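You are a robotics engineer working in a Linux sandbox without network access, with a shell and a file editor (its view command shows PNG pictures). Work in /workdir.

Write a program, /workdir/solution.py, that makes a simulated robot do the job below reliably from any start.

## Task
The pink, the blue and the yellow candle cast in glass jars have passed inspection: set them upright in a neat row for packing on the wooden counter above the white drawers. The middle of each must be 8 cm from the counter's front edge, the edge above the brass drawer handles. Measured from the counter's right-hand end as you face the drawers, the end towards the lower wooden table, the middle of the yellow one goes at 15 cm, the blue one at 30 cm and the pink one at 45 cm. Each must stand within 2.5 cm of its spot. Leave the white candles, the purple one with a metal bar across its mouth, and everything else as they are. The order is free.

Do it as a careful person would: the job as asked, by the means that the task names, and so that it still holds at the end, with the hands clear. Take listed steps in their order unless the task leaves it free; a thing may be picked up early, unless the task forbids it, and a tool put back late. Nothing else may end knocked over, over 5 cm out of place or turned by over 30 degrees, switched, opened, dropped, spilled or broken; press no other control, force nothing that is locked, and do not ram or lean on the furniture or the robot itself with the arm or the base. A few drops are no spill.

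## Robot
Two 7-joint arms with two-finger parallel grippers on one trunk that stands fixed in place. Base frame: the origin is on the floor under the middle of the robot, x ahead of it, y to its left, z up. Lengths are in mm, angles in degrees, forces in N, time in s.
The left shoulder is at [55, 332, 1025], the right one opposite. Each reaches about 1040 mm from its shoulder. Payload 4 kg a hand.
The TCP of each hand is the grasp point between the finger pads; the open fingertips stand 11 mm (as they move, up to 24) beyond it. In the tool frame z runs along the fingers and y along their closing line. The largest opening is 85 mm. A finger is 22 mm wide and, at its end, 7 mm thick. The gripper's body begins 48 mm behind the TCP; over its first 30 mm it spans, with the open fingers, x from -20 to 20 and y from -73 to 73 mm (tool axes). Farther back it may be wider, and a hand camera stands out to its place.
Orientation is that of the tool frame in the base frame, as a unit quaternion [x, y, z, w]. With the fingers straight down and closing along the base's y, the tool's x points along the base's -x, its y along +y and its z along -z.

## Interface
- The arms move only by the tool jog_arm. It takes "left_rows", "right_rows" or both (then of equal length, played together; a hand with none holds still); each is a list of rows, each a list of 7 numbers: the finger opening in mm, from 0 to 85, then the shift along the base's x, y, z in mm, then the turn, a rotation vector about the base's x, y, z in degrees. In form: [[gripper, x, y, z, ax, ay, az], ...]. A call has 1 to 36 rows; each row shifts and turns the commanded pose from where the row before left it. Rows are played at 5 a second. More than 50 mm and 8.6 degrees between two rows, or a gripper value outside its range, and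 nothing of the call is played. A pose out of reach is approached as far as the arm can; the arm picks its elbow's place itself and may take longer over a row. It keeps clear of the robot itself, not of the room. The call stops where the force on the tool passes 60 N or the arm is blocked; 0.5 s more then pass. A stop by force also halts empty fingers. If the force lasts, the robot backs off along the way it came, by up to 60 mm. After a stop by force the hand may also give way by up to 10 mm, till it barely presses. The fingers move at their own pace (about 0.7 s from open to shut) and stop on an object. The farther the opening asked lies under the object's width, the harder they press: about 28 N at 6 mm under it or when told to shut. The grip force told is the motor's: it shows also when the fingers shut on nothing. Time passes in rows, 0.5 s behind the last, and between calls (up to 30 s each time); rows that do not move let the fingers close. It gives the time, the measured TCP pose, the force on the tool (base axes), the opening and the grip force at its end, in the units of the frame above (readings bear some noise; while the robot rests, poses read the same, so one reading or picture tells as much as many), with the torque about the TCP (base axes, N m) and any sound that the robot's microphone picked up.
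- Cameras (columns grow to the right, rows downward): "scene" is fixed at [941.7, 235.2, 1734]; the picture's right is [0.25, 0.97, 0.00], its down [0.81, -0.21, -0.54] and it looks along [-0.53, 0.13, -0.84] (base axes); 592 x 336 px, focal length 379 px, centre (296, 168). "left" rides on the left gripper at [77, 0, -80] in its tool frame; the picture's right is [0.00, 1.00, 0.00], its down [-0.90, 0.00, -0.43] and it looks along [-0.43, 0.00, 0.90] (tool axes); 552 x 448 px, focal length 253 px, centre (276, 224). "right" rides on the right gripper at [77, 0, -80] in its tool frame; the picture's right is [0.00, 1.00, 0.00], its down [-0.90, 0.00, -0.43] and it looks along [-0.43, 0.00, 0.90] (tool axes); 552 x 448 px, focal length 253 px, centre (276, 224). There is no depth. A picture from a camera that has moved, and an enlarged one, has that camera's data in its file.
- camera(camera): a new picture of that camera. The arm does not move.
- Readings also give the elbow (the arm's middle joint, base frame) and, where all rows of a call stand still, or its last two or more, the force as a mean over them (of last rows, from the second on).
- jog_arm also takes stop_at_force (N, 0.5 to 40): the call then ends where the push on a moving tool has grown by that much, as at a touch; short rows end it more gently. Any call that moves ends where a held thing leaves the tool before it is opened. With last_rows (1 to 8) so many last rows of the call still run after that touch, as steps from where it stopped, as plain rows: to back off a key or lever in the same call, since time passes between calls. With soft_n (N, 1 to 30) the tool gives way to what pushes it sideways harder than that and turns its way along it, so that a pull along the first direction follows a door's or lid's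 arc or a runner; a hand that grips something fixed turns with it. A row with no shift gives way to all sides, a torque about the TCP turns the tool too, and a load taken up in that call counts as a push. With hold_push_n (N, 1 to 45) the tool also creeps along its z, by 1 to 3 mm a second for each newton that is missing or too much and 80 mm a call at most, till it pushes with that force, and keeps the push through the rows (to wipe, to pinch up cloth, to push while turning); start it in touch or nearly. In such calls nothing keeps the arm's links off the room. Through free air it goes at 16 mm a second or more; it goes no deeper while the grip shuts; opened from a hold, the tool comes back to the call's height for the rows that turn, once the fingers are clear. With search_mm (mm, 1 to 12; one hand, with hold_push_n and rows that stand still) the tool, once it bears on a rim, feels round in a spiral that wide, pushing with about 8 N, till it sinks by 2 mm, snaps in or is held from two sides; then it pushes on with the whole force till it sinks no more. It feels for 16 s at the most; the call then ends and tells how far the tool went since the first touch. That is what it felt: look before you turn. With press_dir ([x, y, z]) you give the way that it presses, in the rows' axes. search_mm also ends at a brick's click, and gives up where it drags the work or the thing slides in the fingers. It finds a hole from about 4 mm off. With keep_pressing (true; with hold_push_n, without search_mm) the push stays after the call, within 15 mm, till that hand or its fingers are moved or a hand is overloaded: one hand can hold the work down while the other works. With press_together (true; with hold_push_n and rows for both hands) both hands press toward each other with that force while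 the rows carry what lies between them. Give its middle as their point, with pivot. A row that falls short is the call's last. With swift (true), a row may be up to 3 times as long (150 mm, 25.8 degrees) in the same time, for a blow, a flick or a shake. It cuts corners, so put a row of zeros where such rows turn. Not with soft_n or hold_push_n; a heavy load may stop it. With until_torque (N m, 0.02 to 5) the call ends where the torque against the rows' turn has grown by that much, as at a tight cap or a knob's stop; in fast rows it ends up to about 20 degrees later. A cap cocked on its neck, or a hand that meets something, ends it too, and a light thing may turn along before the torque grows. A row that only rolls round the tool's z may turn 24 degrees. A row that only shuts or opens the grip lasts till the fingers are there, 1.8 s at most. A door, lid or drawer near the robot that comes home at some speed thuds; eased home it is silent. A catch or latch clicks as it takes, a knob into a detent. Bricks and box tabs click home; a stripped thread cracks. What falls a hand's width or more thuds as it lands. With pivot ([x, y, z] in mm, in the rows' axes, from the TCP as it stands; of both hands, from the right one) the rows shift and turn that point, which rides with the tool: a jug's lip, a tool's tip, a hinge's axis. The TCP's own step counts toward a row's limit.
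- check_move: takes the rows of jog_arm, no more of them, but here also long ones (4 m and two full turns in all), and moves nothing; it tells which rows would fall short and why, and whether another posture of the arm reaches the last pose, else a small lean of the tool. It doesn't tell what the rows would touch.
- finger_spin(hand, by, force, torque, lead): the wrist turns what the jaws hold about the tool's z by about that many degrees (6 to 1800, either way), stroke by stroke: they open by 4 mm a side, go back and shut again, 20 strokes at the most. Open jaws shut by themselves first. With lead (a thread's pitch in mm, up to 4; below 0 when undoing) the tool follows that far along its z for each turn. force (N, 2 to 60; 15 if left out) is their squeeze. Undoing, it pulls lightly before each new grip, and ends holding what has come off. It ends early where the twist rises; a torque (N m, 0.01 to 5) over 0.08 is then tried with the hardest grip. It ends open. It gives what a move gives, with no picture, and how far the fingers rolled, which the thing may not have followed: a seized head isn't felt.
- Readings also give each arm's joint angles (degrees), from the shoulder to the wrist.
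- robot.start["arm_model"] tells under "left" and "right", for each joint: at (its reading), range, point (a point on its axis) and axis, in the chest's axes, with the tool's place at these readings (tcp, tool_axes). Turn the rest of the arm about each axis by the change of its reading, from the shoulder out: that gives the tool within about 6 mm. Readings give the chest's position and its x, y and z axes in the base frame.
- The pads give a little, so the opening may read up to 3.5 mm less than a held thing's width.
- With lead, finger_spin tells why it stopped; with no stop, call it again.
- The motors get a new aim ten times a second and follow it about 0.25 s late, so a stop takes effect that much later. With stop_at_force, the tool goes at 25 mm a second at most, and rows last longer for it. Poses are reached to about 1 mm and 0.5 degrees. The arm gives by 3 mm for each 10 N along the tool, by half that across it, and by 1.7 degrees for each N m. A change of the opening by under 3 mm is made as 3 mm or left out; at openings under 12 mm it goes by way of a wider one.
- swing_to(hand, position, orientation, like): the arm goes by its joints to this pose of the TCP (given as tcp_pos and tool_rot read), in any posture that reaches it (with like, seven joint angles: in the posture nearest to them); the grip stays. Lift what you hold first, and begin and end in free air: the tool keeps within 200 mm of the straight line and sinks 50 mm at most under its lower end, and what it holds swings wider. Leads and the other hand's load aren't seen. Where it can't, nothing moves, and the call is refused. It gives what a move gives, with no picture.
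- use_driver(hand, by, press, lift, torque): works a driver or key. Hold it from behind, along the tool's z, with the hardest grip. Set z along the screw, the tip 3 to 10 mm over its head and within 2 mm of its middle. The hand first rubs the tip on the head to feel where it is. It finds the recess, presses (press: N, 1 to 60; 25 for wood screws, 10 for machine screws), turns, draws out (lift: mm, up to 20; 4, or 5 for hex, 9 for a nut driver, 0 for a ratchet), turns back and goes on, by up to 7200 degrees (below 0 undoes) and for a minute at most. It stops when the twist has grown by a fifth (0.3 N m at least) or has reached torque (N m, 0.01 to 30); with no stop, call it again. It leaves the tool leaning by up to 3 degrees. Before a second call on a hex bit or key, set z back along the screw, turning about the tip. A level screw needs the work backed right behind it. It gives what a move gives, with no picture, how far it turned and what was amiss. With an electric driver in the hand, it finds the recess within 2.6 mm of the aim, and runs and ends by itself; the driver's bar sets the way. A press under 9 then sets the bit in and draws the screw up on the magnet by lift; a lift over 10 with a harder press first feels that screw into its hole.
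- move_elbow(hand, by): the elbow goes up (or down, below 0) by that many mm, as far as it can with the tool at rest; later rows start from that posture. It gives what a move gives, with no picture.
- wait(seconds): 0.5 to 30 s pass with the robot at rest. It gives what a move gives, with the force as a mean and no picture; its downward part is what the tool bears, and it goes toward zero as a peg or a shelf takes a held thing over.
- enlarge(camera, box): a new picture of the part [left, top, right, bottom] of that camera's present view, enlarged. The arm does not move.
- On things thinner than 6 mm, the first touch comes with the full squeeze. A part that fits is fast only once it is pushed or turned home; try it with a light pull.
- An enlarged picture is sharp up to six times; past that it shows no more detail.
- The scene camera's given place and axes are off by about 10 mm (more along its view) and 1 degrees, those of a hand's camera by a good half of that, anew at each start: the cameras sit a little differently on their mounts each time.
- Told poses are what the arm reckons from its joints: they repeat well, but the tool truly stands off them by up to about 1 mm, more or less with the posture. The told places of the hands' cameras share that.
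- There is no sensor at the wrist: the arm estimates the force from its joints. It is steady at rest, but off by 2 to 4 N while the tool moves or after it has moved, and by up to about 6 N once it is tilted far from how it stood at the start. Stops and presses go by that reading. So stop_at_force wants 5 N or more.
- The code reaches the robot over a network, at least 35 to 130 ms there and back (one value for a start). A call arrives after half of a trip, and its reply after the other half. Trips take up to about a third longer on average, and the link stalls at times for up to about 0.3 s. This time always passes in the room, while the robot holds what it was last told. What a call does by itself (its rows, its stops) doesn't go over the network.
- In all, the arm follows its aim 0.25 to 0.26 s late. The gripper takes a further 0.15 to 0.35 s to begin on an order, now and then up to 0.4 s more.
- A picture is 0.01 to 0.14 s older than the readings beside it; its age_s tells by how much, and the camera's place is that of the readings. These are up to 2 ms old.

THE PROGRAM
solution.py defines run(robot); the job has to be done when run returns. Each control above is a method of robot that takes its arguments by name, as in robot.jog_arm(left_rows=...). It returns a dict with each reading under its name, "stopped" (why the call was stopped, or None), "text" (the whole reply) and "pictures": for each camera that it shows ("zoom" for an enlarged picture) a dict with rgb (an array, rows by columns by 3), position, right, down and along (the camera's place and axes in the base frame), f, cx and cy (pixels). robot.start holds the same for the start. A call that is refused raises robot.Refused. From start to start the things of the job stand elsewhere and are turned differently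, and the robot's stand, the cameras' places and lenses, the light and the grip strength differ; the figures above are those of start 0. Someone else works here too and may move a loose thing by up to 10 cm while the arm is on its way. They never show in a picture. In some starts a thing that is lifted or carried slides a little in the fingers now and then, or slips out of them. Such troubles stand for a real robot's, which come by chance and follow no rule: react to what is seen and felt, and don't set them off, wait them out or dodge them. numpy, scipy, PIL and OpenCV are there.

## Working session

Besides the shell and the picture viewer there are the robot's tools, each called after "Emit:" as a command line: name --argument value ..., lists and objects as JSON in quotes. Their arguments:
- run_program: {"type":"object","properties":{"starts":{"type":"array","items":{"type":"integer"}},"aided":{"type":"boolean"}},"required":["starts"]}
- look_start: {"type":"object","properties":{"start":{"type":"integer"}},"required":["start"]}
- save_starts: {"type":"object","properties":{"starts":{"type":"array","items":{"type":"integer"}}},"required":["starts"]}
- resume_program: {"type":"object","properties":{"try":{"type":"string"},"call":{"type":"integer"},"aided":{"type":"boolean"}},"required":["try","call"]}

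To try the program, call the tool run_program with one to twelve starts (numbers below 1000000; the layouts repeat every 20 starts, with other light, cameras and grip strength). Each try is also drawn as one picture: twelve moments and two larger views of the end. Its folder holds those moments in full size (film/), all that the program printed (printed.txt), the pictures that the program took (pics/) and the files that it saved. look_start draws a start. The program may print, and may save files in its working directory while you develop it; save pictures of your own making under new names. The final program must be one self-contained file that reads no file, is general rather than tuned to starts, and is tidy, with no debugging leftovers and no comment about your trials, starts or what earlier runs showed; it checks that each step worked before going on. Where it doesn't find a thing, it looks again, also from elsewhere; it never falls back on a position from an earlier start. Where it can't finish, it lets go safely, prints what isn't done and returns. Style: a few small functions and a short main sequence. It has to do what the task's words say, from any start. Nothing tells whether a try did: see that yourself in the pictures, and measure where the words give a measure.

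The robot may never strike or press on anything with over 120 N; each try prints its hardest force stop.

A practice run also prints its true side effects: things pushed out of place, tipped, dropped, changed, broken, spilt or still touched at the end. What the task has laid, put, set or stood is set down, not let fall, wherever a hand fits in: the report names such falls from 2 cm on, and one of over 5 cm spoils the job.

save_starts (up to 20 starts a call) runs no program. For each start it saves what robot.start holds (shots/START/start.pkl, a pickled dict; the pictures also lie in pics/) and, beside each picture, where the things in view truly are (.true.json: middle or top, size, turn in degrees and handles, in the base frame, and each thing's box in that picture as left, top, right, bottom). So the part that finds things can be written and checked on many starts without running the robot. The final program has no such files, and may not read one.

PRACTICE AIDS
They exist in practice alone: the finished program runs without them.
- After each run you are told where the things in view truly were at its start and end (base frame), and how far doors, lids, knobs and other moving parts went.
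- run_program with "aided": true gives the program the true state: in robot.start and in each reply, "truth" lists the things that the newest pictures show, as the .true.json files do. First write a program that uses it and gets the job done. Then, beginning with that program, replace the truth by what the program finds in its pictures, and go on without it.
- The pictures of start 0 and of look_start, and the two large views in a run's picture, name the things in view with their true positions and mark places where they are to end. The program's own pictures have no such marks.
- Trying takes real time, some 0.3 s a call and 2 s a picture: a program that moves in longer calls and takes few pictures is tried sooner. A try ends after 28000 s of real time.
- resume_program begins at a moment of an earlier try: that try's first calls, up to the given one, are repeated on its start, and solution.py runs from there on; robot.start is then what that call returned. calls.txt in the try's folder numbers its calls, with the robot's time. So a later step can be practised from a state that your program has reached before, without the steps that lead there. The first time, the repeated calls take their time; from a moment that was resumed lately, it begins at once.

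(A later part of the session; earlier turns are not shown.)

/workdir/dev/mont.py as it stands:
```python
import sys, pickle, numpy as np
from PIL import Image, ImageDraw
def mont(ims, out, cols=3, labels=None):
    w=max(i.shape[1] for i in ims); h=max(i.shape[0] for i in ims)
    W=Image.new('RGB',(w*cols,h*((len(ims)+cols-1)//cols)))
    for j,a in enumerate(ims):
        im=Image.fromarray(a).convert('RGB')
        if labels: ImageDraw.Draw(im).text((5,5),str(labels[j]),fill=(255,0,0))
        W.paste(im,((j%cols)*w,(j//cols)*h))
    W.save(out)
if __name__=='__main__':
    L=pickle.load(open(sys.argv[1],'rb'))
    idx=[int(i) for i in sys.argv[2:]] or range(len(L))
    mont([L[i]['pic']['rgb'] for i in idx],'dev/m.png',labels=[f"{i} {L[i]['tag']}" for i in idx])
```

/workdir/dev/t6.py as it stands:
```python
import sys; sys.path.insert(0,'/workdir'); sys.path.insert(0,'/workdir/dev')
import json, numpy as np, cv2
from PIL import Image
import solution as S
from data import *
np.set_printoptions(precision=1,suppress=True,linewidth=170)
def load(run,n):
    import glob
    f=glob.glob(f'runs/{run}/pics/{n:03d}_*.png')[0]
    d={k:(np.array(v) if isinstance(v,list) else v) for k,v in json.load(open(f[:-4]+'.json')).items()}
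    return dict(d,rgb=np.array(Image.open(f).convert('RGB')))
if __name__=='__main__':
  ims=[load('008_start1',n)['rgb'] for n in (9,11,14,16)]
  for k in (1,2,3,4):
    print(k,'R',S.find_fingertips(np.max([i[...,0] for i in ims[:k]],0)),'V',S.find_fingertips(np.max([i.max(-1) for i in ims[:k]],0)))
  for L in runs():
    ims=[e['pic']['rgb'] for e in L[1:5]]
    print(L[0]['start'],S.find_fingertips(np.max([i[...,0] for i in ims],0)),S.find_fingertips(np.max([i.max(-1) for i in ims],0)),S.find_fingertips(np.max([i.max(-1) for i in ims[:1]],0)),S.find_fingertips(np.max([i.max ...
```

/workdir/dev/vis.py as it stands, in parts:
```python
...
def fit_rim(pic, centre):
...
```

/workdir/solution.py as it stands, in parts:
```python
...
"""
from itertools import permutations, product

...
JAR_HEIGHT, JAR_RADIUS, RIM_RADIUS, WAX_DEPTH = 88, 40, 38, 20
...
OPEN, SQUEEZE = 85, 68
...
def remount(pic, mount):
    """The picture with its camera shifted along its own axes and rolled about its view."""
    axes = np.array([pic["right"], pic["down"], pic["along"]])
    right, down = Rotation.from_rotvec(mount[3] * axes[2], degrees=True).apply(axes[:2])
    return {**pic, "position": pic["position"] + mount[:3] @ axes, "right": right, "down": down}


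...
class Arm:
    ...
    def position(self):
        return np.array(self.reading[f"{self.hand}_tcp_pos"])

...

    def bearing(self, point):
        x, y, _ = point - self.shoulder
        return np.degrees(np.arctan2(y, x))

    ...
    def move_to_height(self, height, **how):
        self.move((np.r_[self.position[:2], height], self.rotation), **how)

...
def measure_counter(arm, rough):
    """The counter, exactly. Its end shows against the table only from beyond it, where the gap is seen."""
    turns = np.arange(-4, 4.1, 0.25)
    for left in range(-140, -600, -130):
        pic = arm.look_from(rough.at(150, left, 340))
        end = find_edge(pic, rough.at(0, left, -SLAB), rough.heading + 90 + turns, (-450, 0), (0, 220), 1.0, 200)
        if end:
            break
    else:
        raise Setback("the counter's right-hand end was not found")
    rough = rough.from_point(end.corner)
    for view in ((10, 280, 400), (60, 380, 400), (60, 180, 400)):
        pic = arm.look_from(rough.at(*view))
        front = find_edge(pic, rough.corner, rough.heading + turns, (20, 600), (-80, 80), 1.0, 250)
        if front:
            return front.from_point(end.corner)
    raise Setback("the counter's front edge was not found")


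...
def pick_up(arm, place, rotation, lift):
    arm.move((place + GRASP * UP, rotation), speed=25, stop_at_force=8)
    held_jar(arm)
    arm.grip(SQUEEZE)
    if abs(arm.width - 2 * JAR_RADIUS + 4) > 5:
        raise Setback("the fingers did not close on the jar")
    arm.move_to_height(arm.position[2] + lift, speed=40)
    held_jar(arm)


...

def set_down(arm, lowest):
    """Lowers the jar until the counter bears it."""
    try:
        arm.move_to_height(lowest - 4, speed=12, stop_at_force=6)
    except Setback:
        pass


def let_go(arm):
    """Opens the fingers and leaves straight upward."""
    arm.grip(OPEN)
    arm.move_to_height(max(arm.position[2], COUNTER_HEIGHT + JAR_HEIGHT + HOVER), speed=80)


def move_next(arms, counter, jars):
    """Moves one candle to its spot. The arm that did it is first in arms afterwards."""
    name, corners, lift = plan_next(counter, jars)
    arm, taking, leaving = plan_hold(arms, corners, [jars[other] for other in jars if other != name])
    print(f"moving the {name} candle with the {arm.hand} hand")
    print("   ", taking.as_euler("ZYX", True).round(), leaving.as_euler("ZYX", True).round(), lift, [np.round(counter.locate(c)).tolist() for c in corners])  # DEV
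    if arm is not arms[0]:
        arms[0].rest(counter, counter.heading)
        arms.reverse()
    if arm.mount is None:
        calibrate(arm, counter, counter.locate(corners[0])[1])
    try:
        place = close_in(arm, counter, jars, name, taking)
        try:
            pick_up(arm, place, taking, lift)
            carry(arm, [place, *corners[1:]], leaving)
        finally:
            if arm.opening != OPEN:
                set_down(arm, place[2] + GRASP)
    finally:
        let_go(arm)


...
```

View /workdir/dev/m.png

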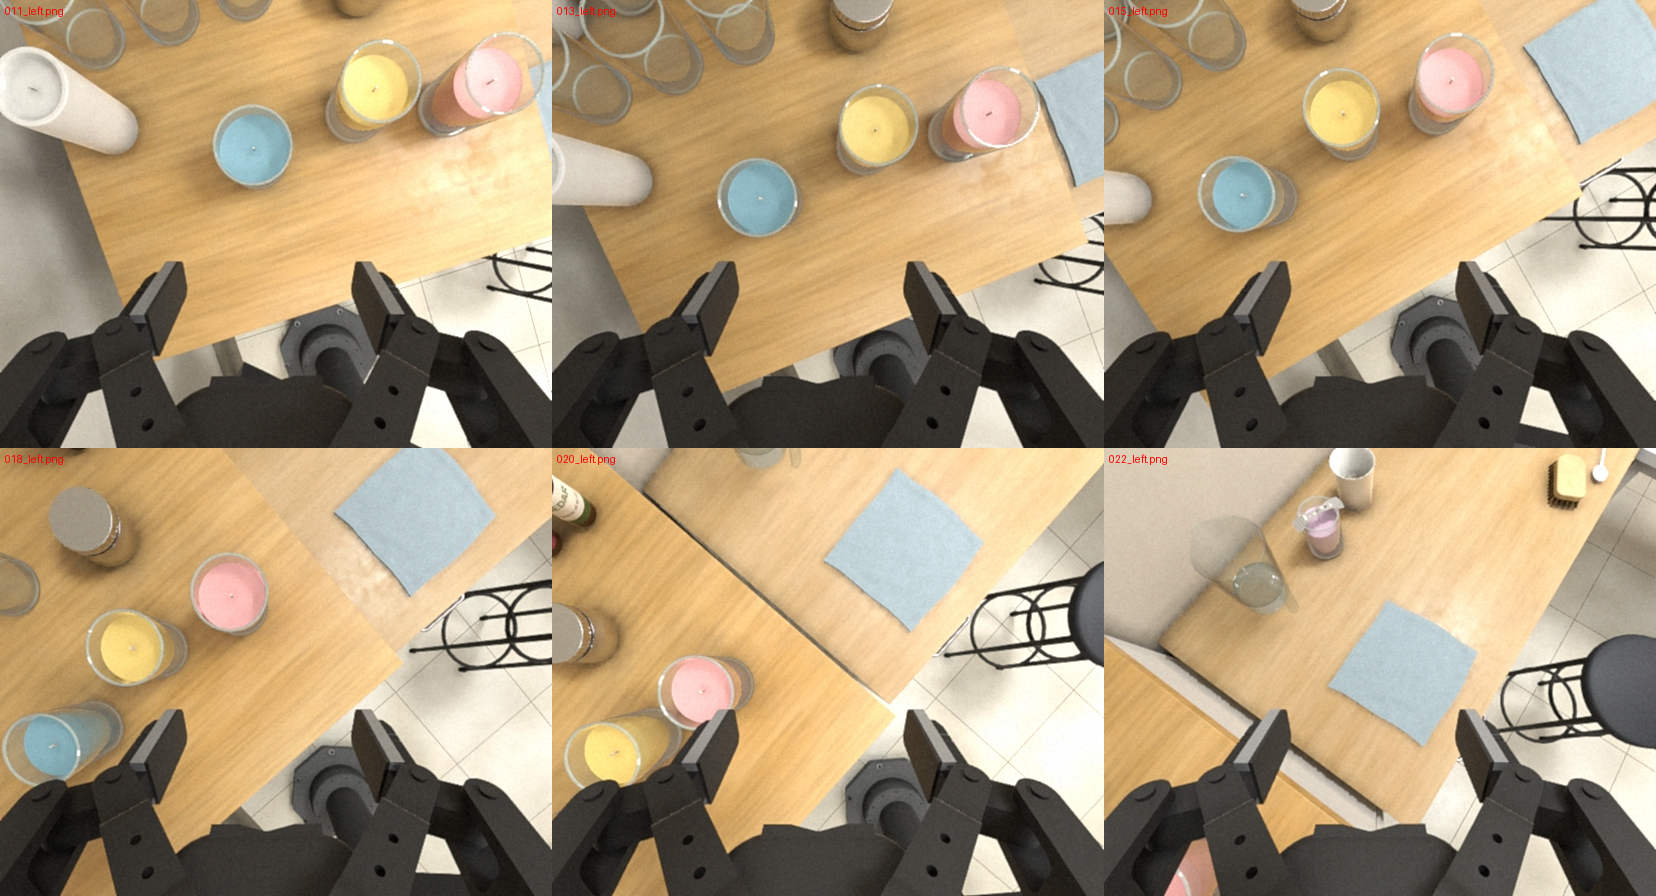

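```bash
cd /workdir && python3 - <<'E'
s=open('solution.py').read()
import re
# debug output goes to a file
s=re.sub(r'print\((.*)\)  # DEV', r'print(\1, file=open("log.txt", "a"))  # DEV', s)
s=s.replace("for left in range(-140, -600, -130):","for left in range(-120, -700, -55):")
s=s.replace("from itertools import permutations, product","from contextlib import suppress\nfrom itertools import permutations, product")
old=s[s.index('def set_down'):s.index('def let_go')]
new='''def set_down(arm, level):
    """Lowers the jar until the counter bears it. A touch above the level at which it was taken is tried again."""
    for _ in range(4):
        before = arm.position[2]
        with suppress(Setback):
            arm.move_to_height(level - 4, speed=12, stop_at_force=6)
        if arm.position[2] < level + 4 or arm.position[2] > before - 2:
            return


'''
s=s.replace(old,new)
s=s.replace('''            if arm.opening != OPEN:
                set_down''','''            if arm.holds():
                set_down''')
s=s.replace('''    def bearing(self, point):''','''    def holds(self):
        return self.opening == SQUEEZE and SQUEEZE + 4 < self.width < 2 * JAR_RADIUS + 2

    def bearing(self, point):''')
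s=s.replace('''    if abs(arm.width - 2 * JAR_RADIUS + 4) > 5:
''','''    if not arm.holds():
''')
open('solution.py','w').write(s)
E
cat > dev/brief.sh <<'E'
#!/bin/bash
for d in "$@"; do echo "== $d"; grep -v -E '^    (left|right) |^    rim|^    held \[|^    mount' $d/log.txt | cut -c1-190; done
E
cat > dev/score.py <<'E'
E
grep -n DEV solution.py | cut -c1-120
```

```text
215:            print("   ", self.hand, self.reading["t"], self.position, self.width, self.reading[f"{self.hand}_grip_fo
279:        print("    mount", mount.round(1), file=open("log.txt", "a"))  # DEV
333:    print("    jars", {n: np.round(counter.locate(p)).tolist() for n, p in jars.items()}, file=open("log.txt", "a"))
422:        print("    rim", place.round(1), file=open("log.txt", "a"))  # DEV
434:    print("    held", None if place is None else (place - arm.position).round(1), file=open("log.txt", "a"))  # DEV
481:    print("   ", taking.as_euler("ZYX", True).round(), leaving.as_euler("ZYX", True).round(), lift, [np.round(counte
508:        print("    rough", counter.corner.round(), counter.heading, file=open("log.txt", "a"))  # DEV
510:        print("    counter", counter.corner.round(1), counter.heading, file=open("log.txt", "a"))  # DEV
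```

Emit:
run_program --starts '[8,9,10,11,12,13,14,15,16,17,18,19]'

```text
start 8: the program ran to its end; ended at 139 s after 107 calls; force stops 0; side effects: none; picture: runs/011_start8/film.png
truly, at the start (base frame, mm): jar candle middle [665.0, 523.0, 939.0], turned -135.0 degrees; stock counter top [537.0, 495.0, 895.0], turned -135.0 degrees; jar candle middle [552.0, 608.0, 939.0], turned -135.0 degrees; jar candle middle [728.0, 418.0, 939.0], turned 87.0 degrees; pillar candle middle [502.0, 799.0, 954.0], turned -135.0 degrees
truly, at the end (base frame, mm): jar candle middle [617.0, 348.0, 939.0], turned -151.0 degrees; stock counter top [537.0, 495.0, 895.0], turned -135.0 degrees; jar candle middle [511.0, 454.0, 939.0], turned -149.0 degrees; jar candle middle [405.0, 560.0, 939.0], turned 133.0 degrees
truly, parts that move: top stock drawers stock drawer slides from 0 (shut) to 475 (open) mm: 0 at the start, 0 to 0 on the way, 0 at the end; second stock drawers stock drawer slides from 0 (shut) to 475 (open) mm: 0 at the start, 0 to 0 on the way, 0 at the end
moving the pink candle with the left hand
moving the yellow candle with the left hand
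moving the blue candle with the left hand
not done: yellow

start 9: the program ran to its end; ended at 95 s after 70 calls; force stops 0; side effects: none; picture: runs/011_start9/film.png
truly, at the start (base frame, mm): jar candle middle [730.0, -50.0, 939.0], turned 180.0 degrees; stock counter top [680.0, 20.0, 895.0], turned 180.0 degrees; jar candle middle [710.0, 90.0, 939.0], turned 180.0 degrees; jar candle middle [747.0, -192.0, 939.0], turned 163.0 degrees; pillar candle middle [810.0, 260.0, 954.0], turned 180.0 degrees
truly, at the end (base frame, mm): jar candle middle [627.0, -140.0, 939.0], turned 179.0 degrees; stock counter top [680.0, 20.0, 895.0], turned 180.0 degrees; jar candle middle [627.0, 10.0, 939.0], turned 179.0 degrees; jar candle middle [629.0, 161.0, 939.0], turned -165.0 degrees
truly, parts that move: top stock drawers stock drawer slides from 0 (shut) to 475 (open) mm: 0 at the start, 0 to 0 on the way, 0 at the end; second stock drawers stock drawer slides from 0 (shut) to 475 (open) mm: 0 at the start, 0 to 0 on the way, 0 at the end
moving the yellow candle with the right hand
moving the blue candle with the right hand
moving the pink candle with the right hand
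all three candles stand on their spots

start 10: the program ran to its end; ended at 110 s after 79 calls; force stops 0; side effects: none; picture: runs/011_start10/film.png
truly, at the start (base frame, mm): jar candle middle [758.0, -50.0, 939.0], turned -180.0 degrees; stock counter top [630.0, 20.0, 895.0], turned -180.0 degrees; jar candle middle [738.0, 90.0, 939.0], turned -180.0 degrees; jar candle middle [735.0, -238.0, 939.0], turned 5.0 degrees
truly, at the end (base frame, mm): jar candle middle [577.0, -139.0, 939.0], turned 178.0 degrees; stock counter top [630.0, 20.0, 895.0], turned -180.0 degrees; jar candle middle [578.0, 12.0, 939.0], turned -175.0 degrees; jar candle middle [577.0, 163.0, 939.0], turned 41.0 degrees
truly, parts that move: top stock drawers stock drawer slides from 0 (shut) to 475 (open) mm: 0 at the start, 0 to 0 on the way, 0 at the end; second stock drawers stock drawer slides from 0 (shut) to 475 (open) mm: 0 at the start, 0 to 0 on the way, 0 at the end
moving the pink candle with the right hand
a candle is no longer where it was; looking again
moving the pink candle with the right hand
moving the yellow candle with the right hand
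moving the blue candle with the right hand
all three candles stand on their spots

start 11: the program ran to its end; ended at 98 s after 70 calls; force stops 0; side effects: none; picture: runs/011_start11/film.png
truly, at the start (base frame, mm): jar candle middle [760.0, -84.0, 939.0], turned -180.0 degrees; stock counter top [680.0, 20.0, 895.0], turned -180.0 degrees; jar candle middle [740.0, 56.0, 939.0], turned -180.0 degrees; jar candle middle [718.0, -248.0, 939.0], turned 90.0 degrees; pillar candle middle [840.0, 226.0, 954.0], turned -180.0 degrees
truly, at the end (base frame, mm): jar candle middle [629.0, -139.0, 939.0], turned 175.0 degrees; stock counter top [680.0, 20.0, 895.0], turned -180.0 degrees; jar candle middle [630.0, 11.0, 939.0], turned -174.0 degrees; jar candle middle [631.0, 161.0, 939.0], turned 122.0 degrees
truly, parts that move: top stock drawers stock drawer slides from 0 (shut) to 475 (open) mm: 0 at the start, 0 to 0 on the way, 0 at the end; table drawer slides from 0 (shut) to 320 (open) mm: 0 at the start, 0 to 0 on the way, 0 at the end; second stock drawers stock drawer slides from 0 (shut) to 475 (open) mm: 0 at the start, 0 to 0 on the way, 0 at the end
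moving the pink candle with the right hand
moving the yellow candle with the right hand
moving the blue candle with the right hand
all three candles stand on their spots

start 12: the program ran to its end; ended at 107 s after 77 calls; force stops 0; side effects: none; picture: runs/011_start12/film.png
truly, at the start (base frame, mm): jar candle middle [846.0, -50.0, 939.0], turned 180.0 degrees; stock counter top [730.0, 20.0, 895.0], turned 180.0 degrees; jar candle middle [826.0, 90.0, 939.0], turned 180.0 degrees; jar candle middle [783.0, -203.0, 939.0], turned -105.0 degrees
truly, at the end (base frame, mm): jar candle middle [679.0, -140.0, 939.0], turned -163.0 degrees; stock counter top [730.0, 20.0, 895.0], turned 180.0 degrees; jar candle middle [678.0, 10.0, 939.0], turned -180.0 degrees; jar candle middle [679.0, 160.0, 939.0], turned -84.0 degrees
truly, parts that move: top stock drawers stock drawer slides from 0 (shut) to 475 (open) mm: 0 at the start, 0 to 0 on the way, 0 at the end; second stock drawers stock drawer slides from 0 (shut) to 475 (open) mm: 0 at the start, 0 to 0 on the way, 0 at the end
moving the pink candle with the right hand
a candle is no longer where it was; looking again
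moving the yellow candle with the right hand
moving the pink candle with the right hand
moving the blue candle with the right hand
all three candles stand on their spots

start 13: the program ran to its end; ended at 96 s after 71 calls; force stops 0; side effects: none; picture: runs/011_start13/film.png
truly, at the start (base frame, mm): jar candle middle [760.0, -24.0, 939.0], turned -180.0 degrees; stock counter top [680.0, 20.0, 895.0], turned -180.0 degrees; jar candle middle [740.0, 116.0, 939.0], turned -180.0 degrees; jar candle middle [624.0, -251.0, 939.0], turned -115.0 degrees
truly, at the end (base frame, mm): jar candle middle [630.0, -139.0, 939.0], turned 173.0 degrees; stock counter top [680.0, 20.0, 895.0], turned -180.0 degrees; jar candle middle [629.0, 11.0, 939.0], turned -162.0 degrees; jar candle middle [630.0, 162.0, 939.0], turned -88.0 degrees
truly, parts that move: top stock drawers stock drawer slides from 0 (shut) to 475 (open) mm: 0 at the start, 0 to 0 on the way, 0 at the end; table drawer slides from 0 (shut) to 320 (open) mm: 0 at the start, 0 to 0 on the way, 0 at the end; second stock drawers stock drawer slides from 0 (shut) to 475 (open) mm: 0 at the start, 0 to 0 on the way, 0 at the end
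moving the pink candle with the right hand
moving the yellow candle with the right hand
moving the blue candle with the right hand
all three candles stand on their spots

start 14: the program ran to its end; ended at 108 s after 77 calls; force stops 0; side effects: none; picture: runs/011_start14/film.png
truly, at the start (base frame, mm): jar candle middle [811.0, 0.0, 939.0], turned 180.0 degrees; stock counter top [680.0, 70.0, 895.0], turned 180.0 degrees; jar candle middle [791.0, 140.0, 939.0], turned 180.0 degrees; jar candle middle [776.0, -129.0, 939.0], turned -147.0 degrees
truly, at the end (base frame, mm): jar candle middle [629.0, -88.0, 939.0], turned 179.0 degrees; stock counter top [680.0, 70.0, 895.0], turned 180.0 degrees; jar candle middle [630.0, 61.0, 939.0], turned -178.0 degrees; jar candle middle [629.0, 211.0, 939.0], turned -118.0 degrees
truly, parts that move: top stock drawers stock drawer slides from 0 (shut) to 475 (open) mm: 0 at the start, 0 to 0 on the way, 0 at the end; second stock drawers stock drawer slides from 0 (shut) to 475 (open) mm: 0 at the start, 0 to 0 on the way, 0 at the end
moving the pink candle with the right hand
moving the yellow candle with the right hand
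moving the blue candle with the right hand
all three candles stand on their spots

start 15: the program ran to its end; ended at 111 s after 77 calls; force stops 0; side effects: none; picture: runs/011_start15/film.png
truly, at the start (base frame, mm): jar candle middle [710.0, -8.0, 939.0], turned -180.0 degrees; stock counter top [630.0, 20.0, 895.0], turned -180.0 degrees; jar candle middle [690.0, 132.0, 939.0], turned -180.0 degrees; jar candle middle [620.0, -249.0, 939.0], turned -178.0 degrees; pillar candle middle [790.0, 302.0, 954.0], turned -180.0 degrees
truly, at the end (base frame, mm): jar candle middle [580.0, -141.0, 939.0], turned 174.0 degrees; stock counter top [630.0, 20.0, 895.0], turned -180.0 degrees; jar candle middle [579.0, 9.0, 939.0], turned -163.0 degrees; jar candle middle [579.0, 159.0, 939.0], turned -151.0 degrees
truly, parts that move: top stock drawers stock drawer slides from 0 (shut) to 475 (open) mm: 0 at the start, 0 to 0 on the way, 0 at the end; second stock drawers stock drawer slides from 0 (shut) to 475 (open) mm: 0 at the start, 0 to 0 on the way, 0 at the end; table drawer slides from 0 (shut) to 320 (open) mm: 0 at the start, 0 to 0 on the way, 0 at the end
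moving the pink candle with the right hand
a candle is no longer where it was; looking again
moving the pink candle with the right hand
moving the yellow candle with the right hand
moving the blue candle with the right hand
all three candles stand on their spots

start 16: the program ran to its end; ended at 120 s after 83 calls; force stops 0; side effects: none; picture: runs/011_start16/film.png
truly, at the start (base frame, mm): jar candle middle [757.0, 0.0, 939.0], turned 180.0 degrees; stock counter top [630.0, 70.0, 895.0], turned 180.0 degrees; jar candle middle [737.0, 140.0, 939.0], turned 180.0 degrees; jar candle middle [576.0, -193.0, 939.0], turned -113.0 degrees
truly, at the end (base frame, mm): jar candle middle [582.0, -90.0, 939.0], turned 179.0 degrees; stock counter top [630.0, 70.0, 895.0], turned 180.0 degrees; jar candle middle [587.0, 68.0, 939.0], turned 179.0 degrees; jar candle middle [581.0, 213.0, 939.0], turned -82.0 degrees
truly, parts that move: top stock drawers stock drawer slides from 0 (shut) to 475 (open) mm: 0 at the start, 0 to 0 on the way, 0 at the end; table drawer slides from 0 (shut) to 320 (open) mm: 0 at the start, 0 to 0 on the way, 0 at the end; second stock drawers stock drawer slides from 0 (shut) to 475 (open) mm: 0 at the start, 0 to 0 on the way, 0 at the end
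moving the pink candle with the right hand
moving the yellow candle with the right hand
moving the blue candle with the right hand
a candle is no longer where it was; looking again
moving the blue candle with the right hand
all three candles stand on their spots

start 17: the program ran to its end; ended at 106 s after 77 calls; force stops 0; side effects: none; picture: runs/011_start17/film.png
truly, at the start (base frame, mm): jar candle middle [760.0, -26.0, 939.0], turned -180.0 degrees; stock counter top [680.0, 70.0, 895.0], turned -180.0 degrees; jar candle middle [740.0, 114.0, 939.0], turned -180.0 degrees; jar candle middle [746.0, -183.0, 939.0], turned 113.0 degrees
truly, at the end (base frame, mm): jar candle middle [631.0, -88.0, 939.0], turned -179.0 degrees; stock counter top [680.0, 70.0, 895.0], turned -180.0 degrees; jar candle middle [628.0, 61.0, 939.0], turned -178.0 degrees; jar candle middle [626.0, 211.0, 939.0], turned 147.0 degrees
truly, parts that move: top stock drawers stock drawer slides from 0 (shut) to 475 (open) mm: 0 at the start, 0 to 0 on the way, 0 at the end; second stock drawers stock drawer slides from 0 (shut) to 475 (open) mm: 0 at the start, 0 to 0 on the way, 0 at the end
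moving the pink candle with the right hand
a candle is no longer where it was; looking again
moving the yellow candle with the right hand
moving the blue candle with the right hand
moving the pink candle with the right hand
all three candles stand on their spots

start 18: the program ran to its end; ended at 101 s after 69 calls; force stops 0; side effects: none; picture: runs/011_start18/film.png
truly, at the start (base frame, mm): jar candle middle [760.0, -49.0, 939.0], turned 180.0 degrees; stock counter top [680.0, 70.0, 895.0], turned 180.0 degrees; jar candle middle [740.0, 91.0, 939.0], turned 180.0 degrees; jar candle middle [793.0, -187.0, 939.0], turned 122.0 degrees
truly, at the end (base frame, mm): jar candle middle [628.0, -87.0, 939.0], turned -179.0 degrees; stock counter top [680.0, 70.0, 895.0], turned 180.0 degrees; jar candle middle [628.0, 63.0, 939.0], turned -177.0 degrees; jar candle middle [629.0, 213.0, 939.0], turned 155.0 degrees
truly, parts that move: top stock drawers stock drawer slides from 0 (shut) to 475 (open) mm: 0 at the start, 0 to 0 on the way, 0 at the end; second stock drawers stock drawer slides from 0 (shut) to 475 (open) mm: 0 at the start, 0 to 0 on the way, 0 at the end; table drawer slides from 0 (shut) to 320 (open) mm: 0 at the start, 0 to 0 on the way, 0 at the end
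moving the yellow candle with the right hand
moving the blue candle with the right hand
moving the pink candle with the right hand
all three candles stand on their spots

start 19: the program ran to its end; ended at 104 s after 69 calls; force stops 0; side effects: none; picture: runs/011_start19/film.png
truly, at the start (base frame, mm): jar candle middle [791.0, -50.0, 939.0], turned -180.0 degrees; stock counter top [680.0, 20.0, 895.0], turned -180.0 degrees; jar candle middle [771.0, 90.0, 939.0], turned -180.0 degrees; jar candle middle [748.0, -247.0, 939.0], turned -140.0 degrees
truly, at the end (base frame, mm): jar candle middle [628.0, -135.0, 939.0], turned 178.0 degrees; stock counter top [680.0, 20.0, 895.0], turned -180.0 degrees; jar candle middle [629.0, 15.0, 939.0], turned -179.0 degrees; jar candle middle [630.0, 164.0, 939.0], turned -107.0 degrees
truly, parts that move: top stock drawers stock drawer slides from 0 (shut) to 475 (open) mm: 0 at the start, 0 to 0 on the way, 0 at the end; table drawer slides from 0 (shut) to 320 (open) mm: 0 at the start, 0 to 0 on the way, 0 at the end; second stock drawers stock drawer slides from 0 (shut) to 475 (open) mm: 0 at the start, 0 to 0 on the way, 0 at the end
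moving the pink candle with the right hand
moving the yellow candle with the right hand
moving the blue candle with the right hand
all three candles stand on their spots
```

```bash
cd /workdir; dev/brief.sh runs/011_start8 runs/011_start16 runs/011_start17 runs/011_start14; ls runs/011_start8/pics | grep png | tr '\n' ' '; tail -32 runs/011_start16/log.txt | cut -c1-130
```

```text
== runs/011_start8
    rough [371. 460. 895.] 44.852963274755744
    counter [667.  186.9 895. ] 45.102963274755744
    jars {'yellow': [242.0, 242.0], 'blue': [221.0, 383.0], 'pink': [210.0, 122.0]}
    [-13. -30. 180.] [ 33. -30. 180.] 16 [[210.0, 122.0], [115.0, 188.0], [115.0, 302.0], [80.0, 450.0]]
    jars {'yellow': [240.0, 242.0], 'blue': [221.0, 383.0], 'pink': [83.0, 454.0]}
    [ 18. -30. 180.] [  1. -30. 180.] 16 [[240.0, 242.0], [160.0, 201.0], [160.0, 191.0], [80.0, 150.0]]
    jars {'blue': [218.0, 383.0], 'pink': [81.0, 452.0]}
    [ 29. -30. 180.] [ 15. -30. 180.] 16 [[218.0, 383.0], [145.0, 346.0], [145.0, 337.0], [80.0, 300.0]]
    jars {'blue': [81.0, 304.0], 'pink': [81.0, 452.0]}
== runs/011_start16
    rough [ 526. -201.  895.] -0.5884018121183754
    counter [ 500.8 -239.4  895. ] 0.4115981878816246
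    jars {'yellow': [256.0, 241.0], 'blue': [236.0, 380.0], 'pink': [74.0, 49.0]}
    [ 16. -30. 180.] [ 47. -30. 180.] 16 [[74.0, 49.0], [70.0, 229.0], [70.0, 269.0], [80.0, 450.0]]
    jars {'yellow': [256.0, 241.0], 'blue': [236.0, 380.0], 'pink': [82.0, 454.0]}
    [ 26. -30. 180.] [ 25. -30. 180.] 16 [[256.0, 241.0], [175.0, 200.0], [175.0, 191.0], [80.0, 150.0]]
    jars {'yellow': [82.0, 152.0], 'blue': [236.0, 380.0], 'pink': [82.0, 454.0]}
    [ 35. -35. 180.] [ 37. -35. 180.] 16 [[236.0, 380.0], [160.0, 344.0], [160.0, 336.0], [80.0, 300.0]]
    jars {'yellow': [82.0, 152.0], 'pink': [82.0, 454.0], 'blue': [298.0, 395.0]}
    [ 34. -50. 180.] [ 37. -50. 180.] 16 [[298.0, 395.0], [190.0, 352.0], [190.0, 343.0], [80.0, 300.0]]
    jars {'yellow': [82.0, 152.0], 'blue': [86.0, 310.0], 'pink': [82.0, 454.0]}
== runs/011_start17
    rough [ 561. -181.  895.] -0.8250741159148527
    counter [ 550.5 -240.2  895. ] 0.1749258840851473
    jars {'yellow': [209.0, 215.0], 'blue': [191.0, 355.0], 'pink': [194.0, 59.0]}
    [ 13. -30. 180.] [ 44. -30. 180.] 16 [[194.0, 59.0], [70.0, 137.0], [70.0, 372.0], [80.0, 450.0]]
    jars {'yellow': [211.0, 215.0], 'blue': [191.0, 355.0], 'pink': [238.0, 89.0]}
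    [ 14. -30. 180.] [ 23. -30. 180.] 16 [[211.0, 215.0], [145.0, 186.0], [145.0, 179.0], [80.0, 150.0]]
    jars {'yellow': [80.0, 154.0], 'blue': [191.0, 355.0], 'pink': [236.0, 89.0]}
    [ 33. -35. 180.] [ 35. -35. 180.] 16 [[191.0, 355.0], [130.0, 330.0], [130.0, 325.0], [80.0, 300.0]]
    jars {'yellow': [80.0, 154.0], 'blue': [78.0, 302.0], 'pink': [238.0, 89.0]}
    [ 14. -30. 180.] [ 44. -30. 180.] 16 [[238.0, 89.0], [205.0, 251.0], [205.0, 378.0], [80.0, 450.0]]
    jars {'yellow': [80.0, 154.0], 'blue': [78.0, 302.0], 'pink': [77.0, 452.0]}
== runs/011_start14
    rough [ 557. -108.  895.] -1.4098408041210322
    counter [ 550.  -238.7  895. ] 0.09015919587896781
    jars {'yellow': [262.0, 240.0], 'pink': [225.0, 113.0], 'blue': [242.0, 380.0]}
    [ 16. -30. 180.] [ 44. -30. 180.] 16 [[225.0, 113.0], [145.0, 180.0], [145.0, 298.0], [80.0, 450.0]]
    jars {'yellow': [260.0, 240.0], 'blue': [240.0, 380.0], 'pink': [80.0, 452.0]}
    [ 24. -35. 180.] [ 23. -35. 180.] 16 [[260.0, 240.0], [175.0, 200.0], [175.0, 191.0], [80.0, 150.0]]
    jars {'yellow': [80.0, 154.0], 'pink': [80.0, 452.0], 'blue': [242.0, 380.0]}
    [ 33. -45. 180.] [ 35. -45. 180.] 16 [[242.0, 380.0], [160.0, 344.0], [160.0, 336.0], [80.0, 300.0]]
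    jars {'yellow': [78.0, 154.0], 'blue': [78.0, 302.0], 'pink': [80.0, 452.0]}
000_left.png 000_right.png 000_scene.png 001_scene.png 009_left.png 011_left.png 013_left.png 015_left.png 017_left.png 020_left.png 022_left.png 024_left.png 026_left.png 028_left.png 031_left.png 033_left.png 035_left.png 038_left.png 040_left.png 043_left.png 045_left.png 047_left.png 051_left.png 054_left.png 061_left.png 064_left.png 066_left.png 069_left.png 072_left.png 075_left.png 082_left.png 085_left.png 087_left.png 090_left.png 092_left.png 095_left.png 097_left.png 099_left.png 102_left.png 105_left.png 108_left.png 115_left.png 117_left.png 119_left.png 122_left.png 124_left.png 126_left.png     right 75.2 [ 580.9  -89.7 1083.4] 85.2 0.1 [1.1, 0.1, -1.1] [192.1, -334.1, 1424.1] 
    right 76.8 [ 477.4   14.4 1190.2] 85.2 0.1 [1.9, -1.1, -0.1] [194.0, -301.0, 1423.0] 
    jars {'yellow': [82.0, 152.0], 'blue': [236.0, 380.0], 'pink': [82.0, 454.0]}
    [ 35. -35. 180.] [ 37. -35. 180.] 16 [[236.0, 380.0], [160.0, 344.0], [160.0, 336.0], [80.0, 300.0]]
    right 80.2 [ 734.   142.8 1085.1] 85.2 0.2 [1.6, -0.7, -0.4] [363.9, -165.2, 1263.9] 
    rim [736.2 141.2 982.4]
    right 82.3 [ 735.4  142.3 1007. ] 85.2 0.0 [0.5, 0.0, -0.2] [372.0, -187.0, 1269.1] 
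    right 84.0 [ 736.   141.6 1007.3] 85.2 0.1 [0.7, -0.1, -0.1] [372.0, -187.0, 1269.1] 
    right 86.6 [ 736.   140.6 1083.4] 85.2 0.1 [1.4, 0.3, -0.7] [365.0, -170.1, 1266.9] 
    right 89.6 [ 476.8   14.9 1192.2] 85.2 0.0 [1.3, -0.9, -0.1] [194.9, -300.9, 1422.0] 
    right 91.6 [ 472.5 -146.6 1191.6] 85.2 0.0 [2.3, 1.0, 0.1] [88.1, -338.9, 1444.9] 
    right 94.5 [ 633.2   19.6 1163.4] 85.2 0.1 [1.1, 0.8, -0.5] [314.0, -232.9, 1346.4] 
    jars {'yellow': [82.0, 152.0], 'pink': [82.0, 454.0], 'blue': [298.0, 395.0]}
    [ 34. -50. 180.] [ 37. -50. 180.] 16 [[298.0, 395.0], [190.0, 352.0], [190.0, 343.0], [80.0, 300.0]]
    right 96.8 [ 794.5  157.9 1084.6] 85.2 0.0 [1.4, -1.2, -0.8] [367.8, -188.0, 1274.0] 
    rim [796.6 157.2 981.8]
    right 98.9 [ 796.6  158.1 1005.2] 85.2 0.0 [2.1, 0.4, -0.9] [378.9, -191.8, 1262.1] 
    rim [796.4 156.9 983.6]
    right 101.5 [797.3 156.1 964.8] 85.2 0.1 [1.2, -0.4, -0.8] [384.0, -185.9, 1251.7] 
    held [-0.6  0.8 18.7]
    right 103.5 [797.3 156.1 965. ] 79.2 35.5 [1.5, -0.7, -0.5] [383.1, -186.0, 1252.1] 
    right 104.8 [796.9 156.3 980.3] 79.2 36.0 [1.2, 0.6, -5.1] [381.0, -187.9, 1256.0] 
    held [-0.6  0.8 18.9]
    right 109.0 [579.2  60.7 984.3] 80.0 36.0 [3.1, 0.4, 0.7] [205.8, -213.1, 1401.9] 
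    held [ 0.8 -0.5 17.5]
    right 110.1 [578.9  60.9 984.3] 80.0 35.7 [4.0, -0.9, 2.0] [206.0, -214.2, 1402.3] 
    right 111.4 [577.6  60.7 984.2] 80.0 35.6 [2.6, -1.3, -0.9] [207.0, -215.9, 1402.2] stopped in row 4 (right hand): the force o
    right 113.0 [577.6  61.8 984.2] 85.2 0.2 [2.0, -0.1, -0.4] [207.0, -215.9, 1402.2] 
    right 115.1 [ 577.2   61.7 1082.5] 85.2 0.1 [2.6, -0.6, -0.5] [195.9, -287.9, 1421.0] 
    right 117.0 [ 477.2   13.7 1192.2] 85.2 0.0 [1.6, -1.1, -0.8] [176.1, -286.9, 1427.1] 
    jars {'yellow': [82.0, 152.0], 'blue': [86.0, 310.0], 'pink': [82.0, 454.0]}
    right 119.8 [ 307.6 -265.8 1180.3] 85.2 0.1 [0.1, -0.1, -0.6] [4.9, -338.9, 1442.0] 
```

```bash
cd /workdir && cat > dev/show.py <<'E'
import sys,glob; sys.path.insert(0,'/workdir/dev')
from mont import *
run=sys.argv[1]; sel=sys.argv[2:]
fs=sorted(f for f in glob.glob(f'runs/{run}/pics/*.png') if 'scene' not in f)
if sel[0].startswith('-'): fs=fs[int(sel[0]):]
else: fs=[f for f in fs if int(f.split('/')[-1][:3]) in map(int,sel)]
mont([np.array(Image.open(f).convert('RGB')) for f in fs],'dev/m.png',3 if len(fs)!=4 else 2,[f.split('/')[-1] for f in fs])
E
python3 dev/show.py 011_start16 -6; ls runs/011_start16/film
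```

```text
00_0s.png
01_7s.png
02_18s.png
03_29s.png
04_41s.png
05_52s.png
06_59s.png
07_73s.png
08_87s.png
09_97s.png
10_109s.png
11_120s.png
```

View /workdir/dev/m.png

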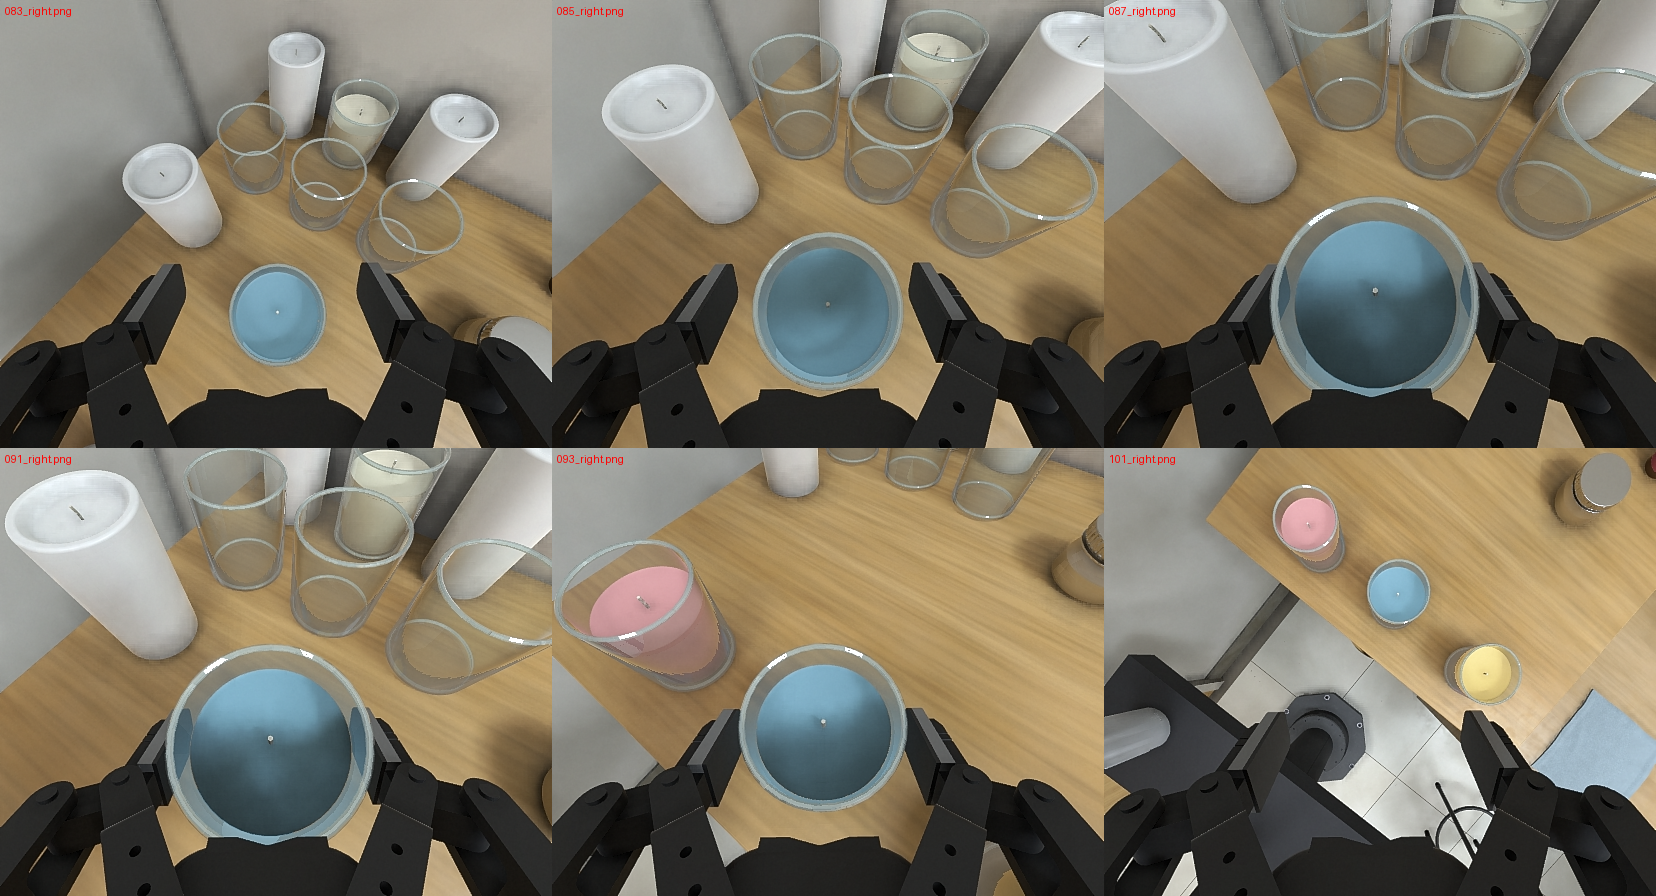

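View /workdir/runs/011_start16/film.png

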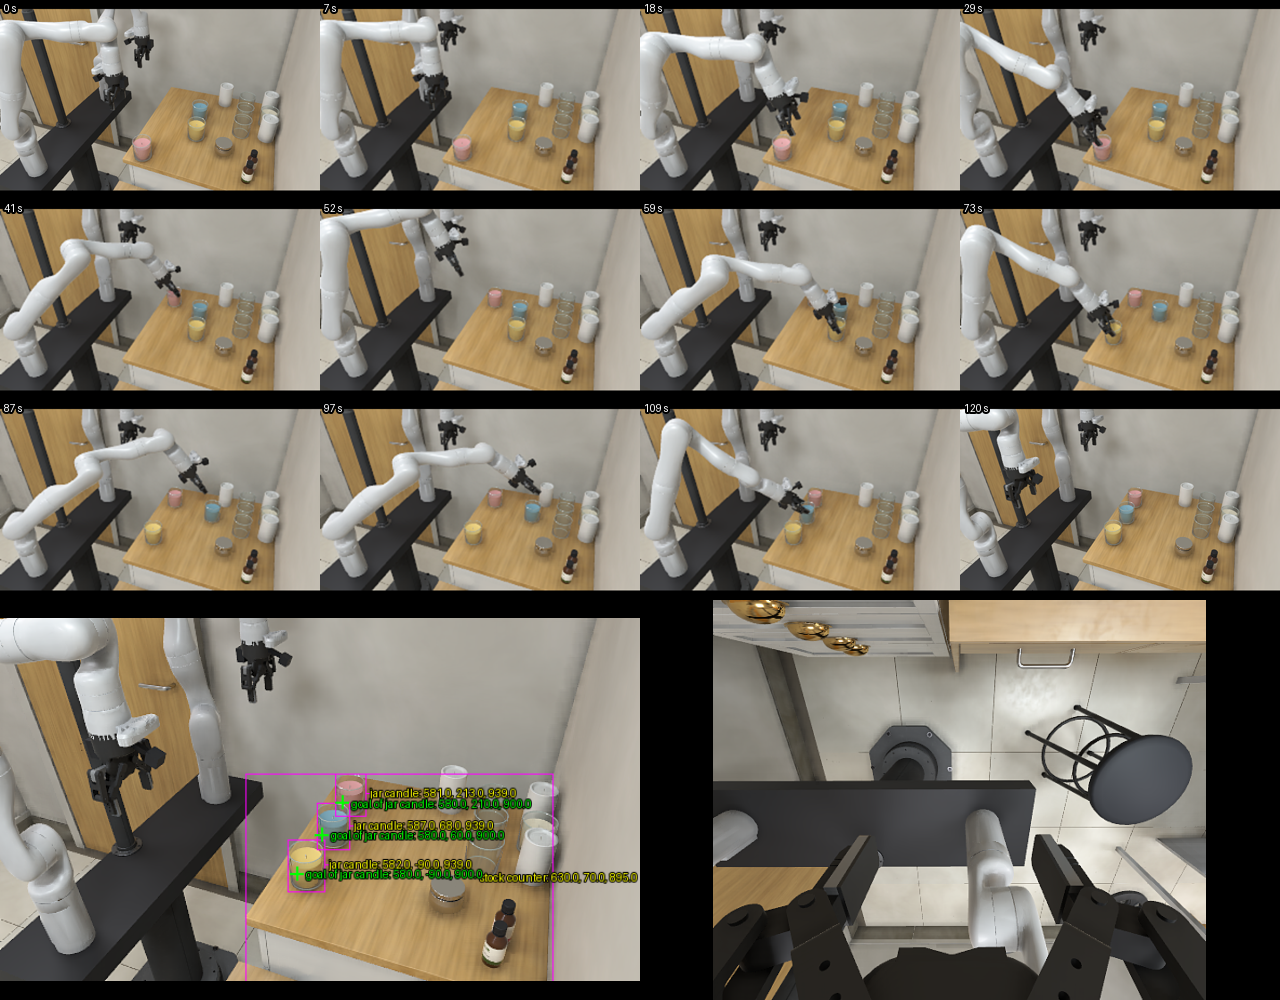

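```bash
cd /workdir && cat > dev/t8.py <<'E'
from t6 import *
import re
def mount_of(run):
    m=[l for l in open(f'runs/{run}/log.txt') if 'mount' in l][-1]
    return np.array([float(x) for x in re.findall(r'-?\d+\.\d*',m)])
if __name__=='__main__':
  m=mount_of('011_start16'); print(m)
  for n,pos in ((91,[796.9,156.3,980.3]),(93,[579.2,60.7,984.3])):
    pic=S.remount(load('011_start16',n),m); pos=np.array(pos)
    for h in (28,18,12,6,0,-6,-12):
        r=S.fit_rim(pic,pos+[0,0,h]); print(n,h,None if r is None else r-pos)
E
python3 dev/t8.py; python3 dev/show.py 011_start8 85 87 90 92 95 97
```

```text
[ 1.1  3.3 -8.6  0.2]
91 28 [-0.6  0.8 18.9]
91 18 [-0.7  0.8 18.9]
91 12 [-0.6  0.8 18.9]
91 6 [-0.6  0.8 18.9]
91 0 [-0.6  1.3 -4. ]
91 -6 [-0.6  1.3 -4. ]
91 -12 [-0.6  1.3 -3.9]
93 28 [-0.9  2.  17.4]
93 18 [ 1.  -0.9 17.8]
93 12 [-0.1  0.9 17.2]
93 6 [ 1.  -0.7 17.7]
93 0 [-0.4 -3.1  4.6]
93 -6 [  7.4   7.2 -20.4]
93 -12 [  7.4   7.2 -20.3]
```

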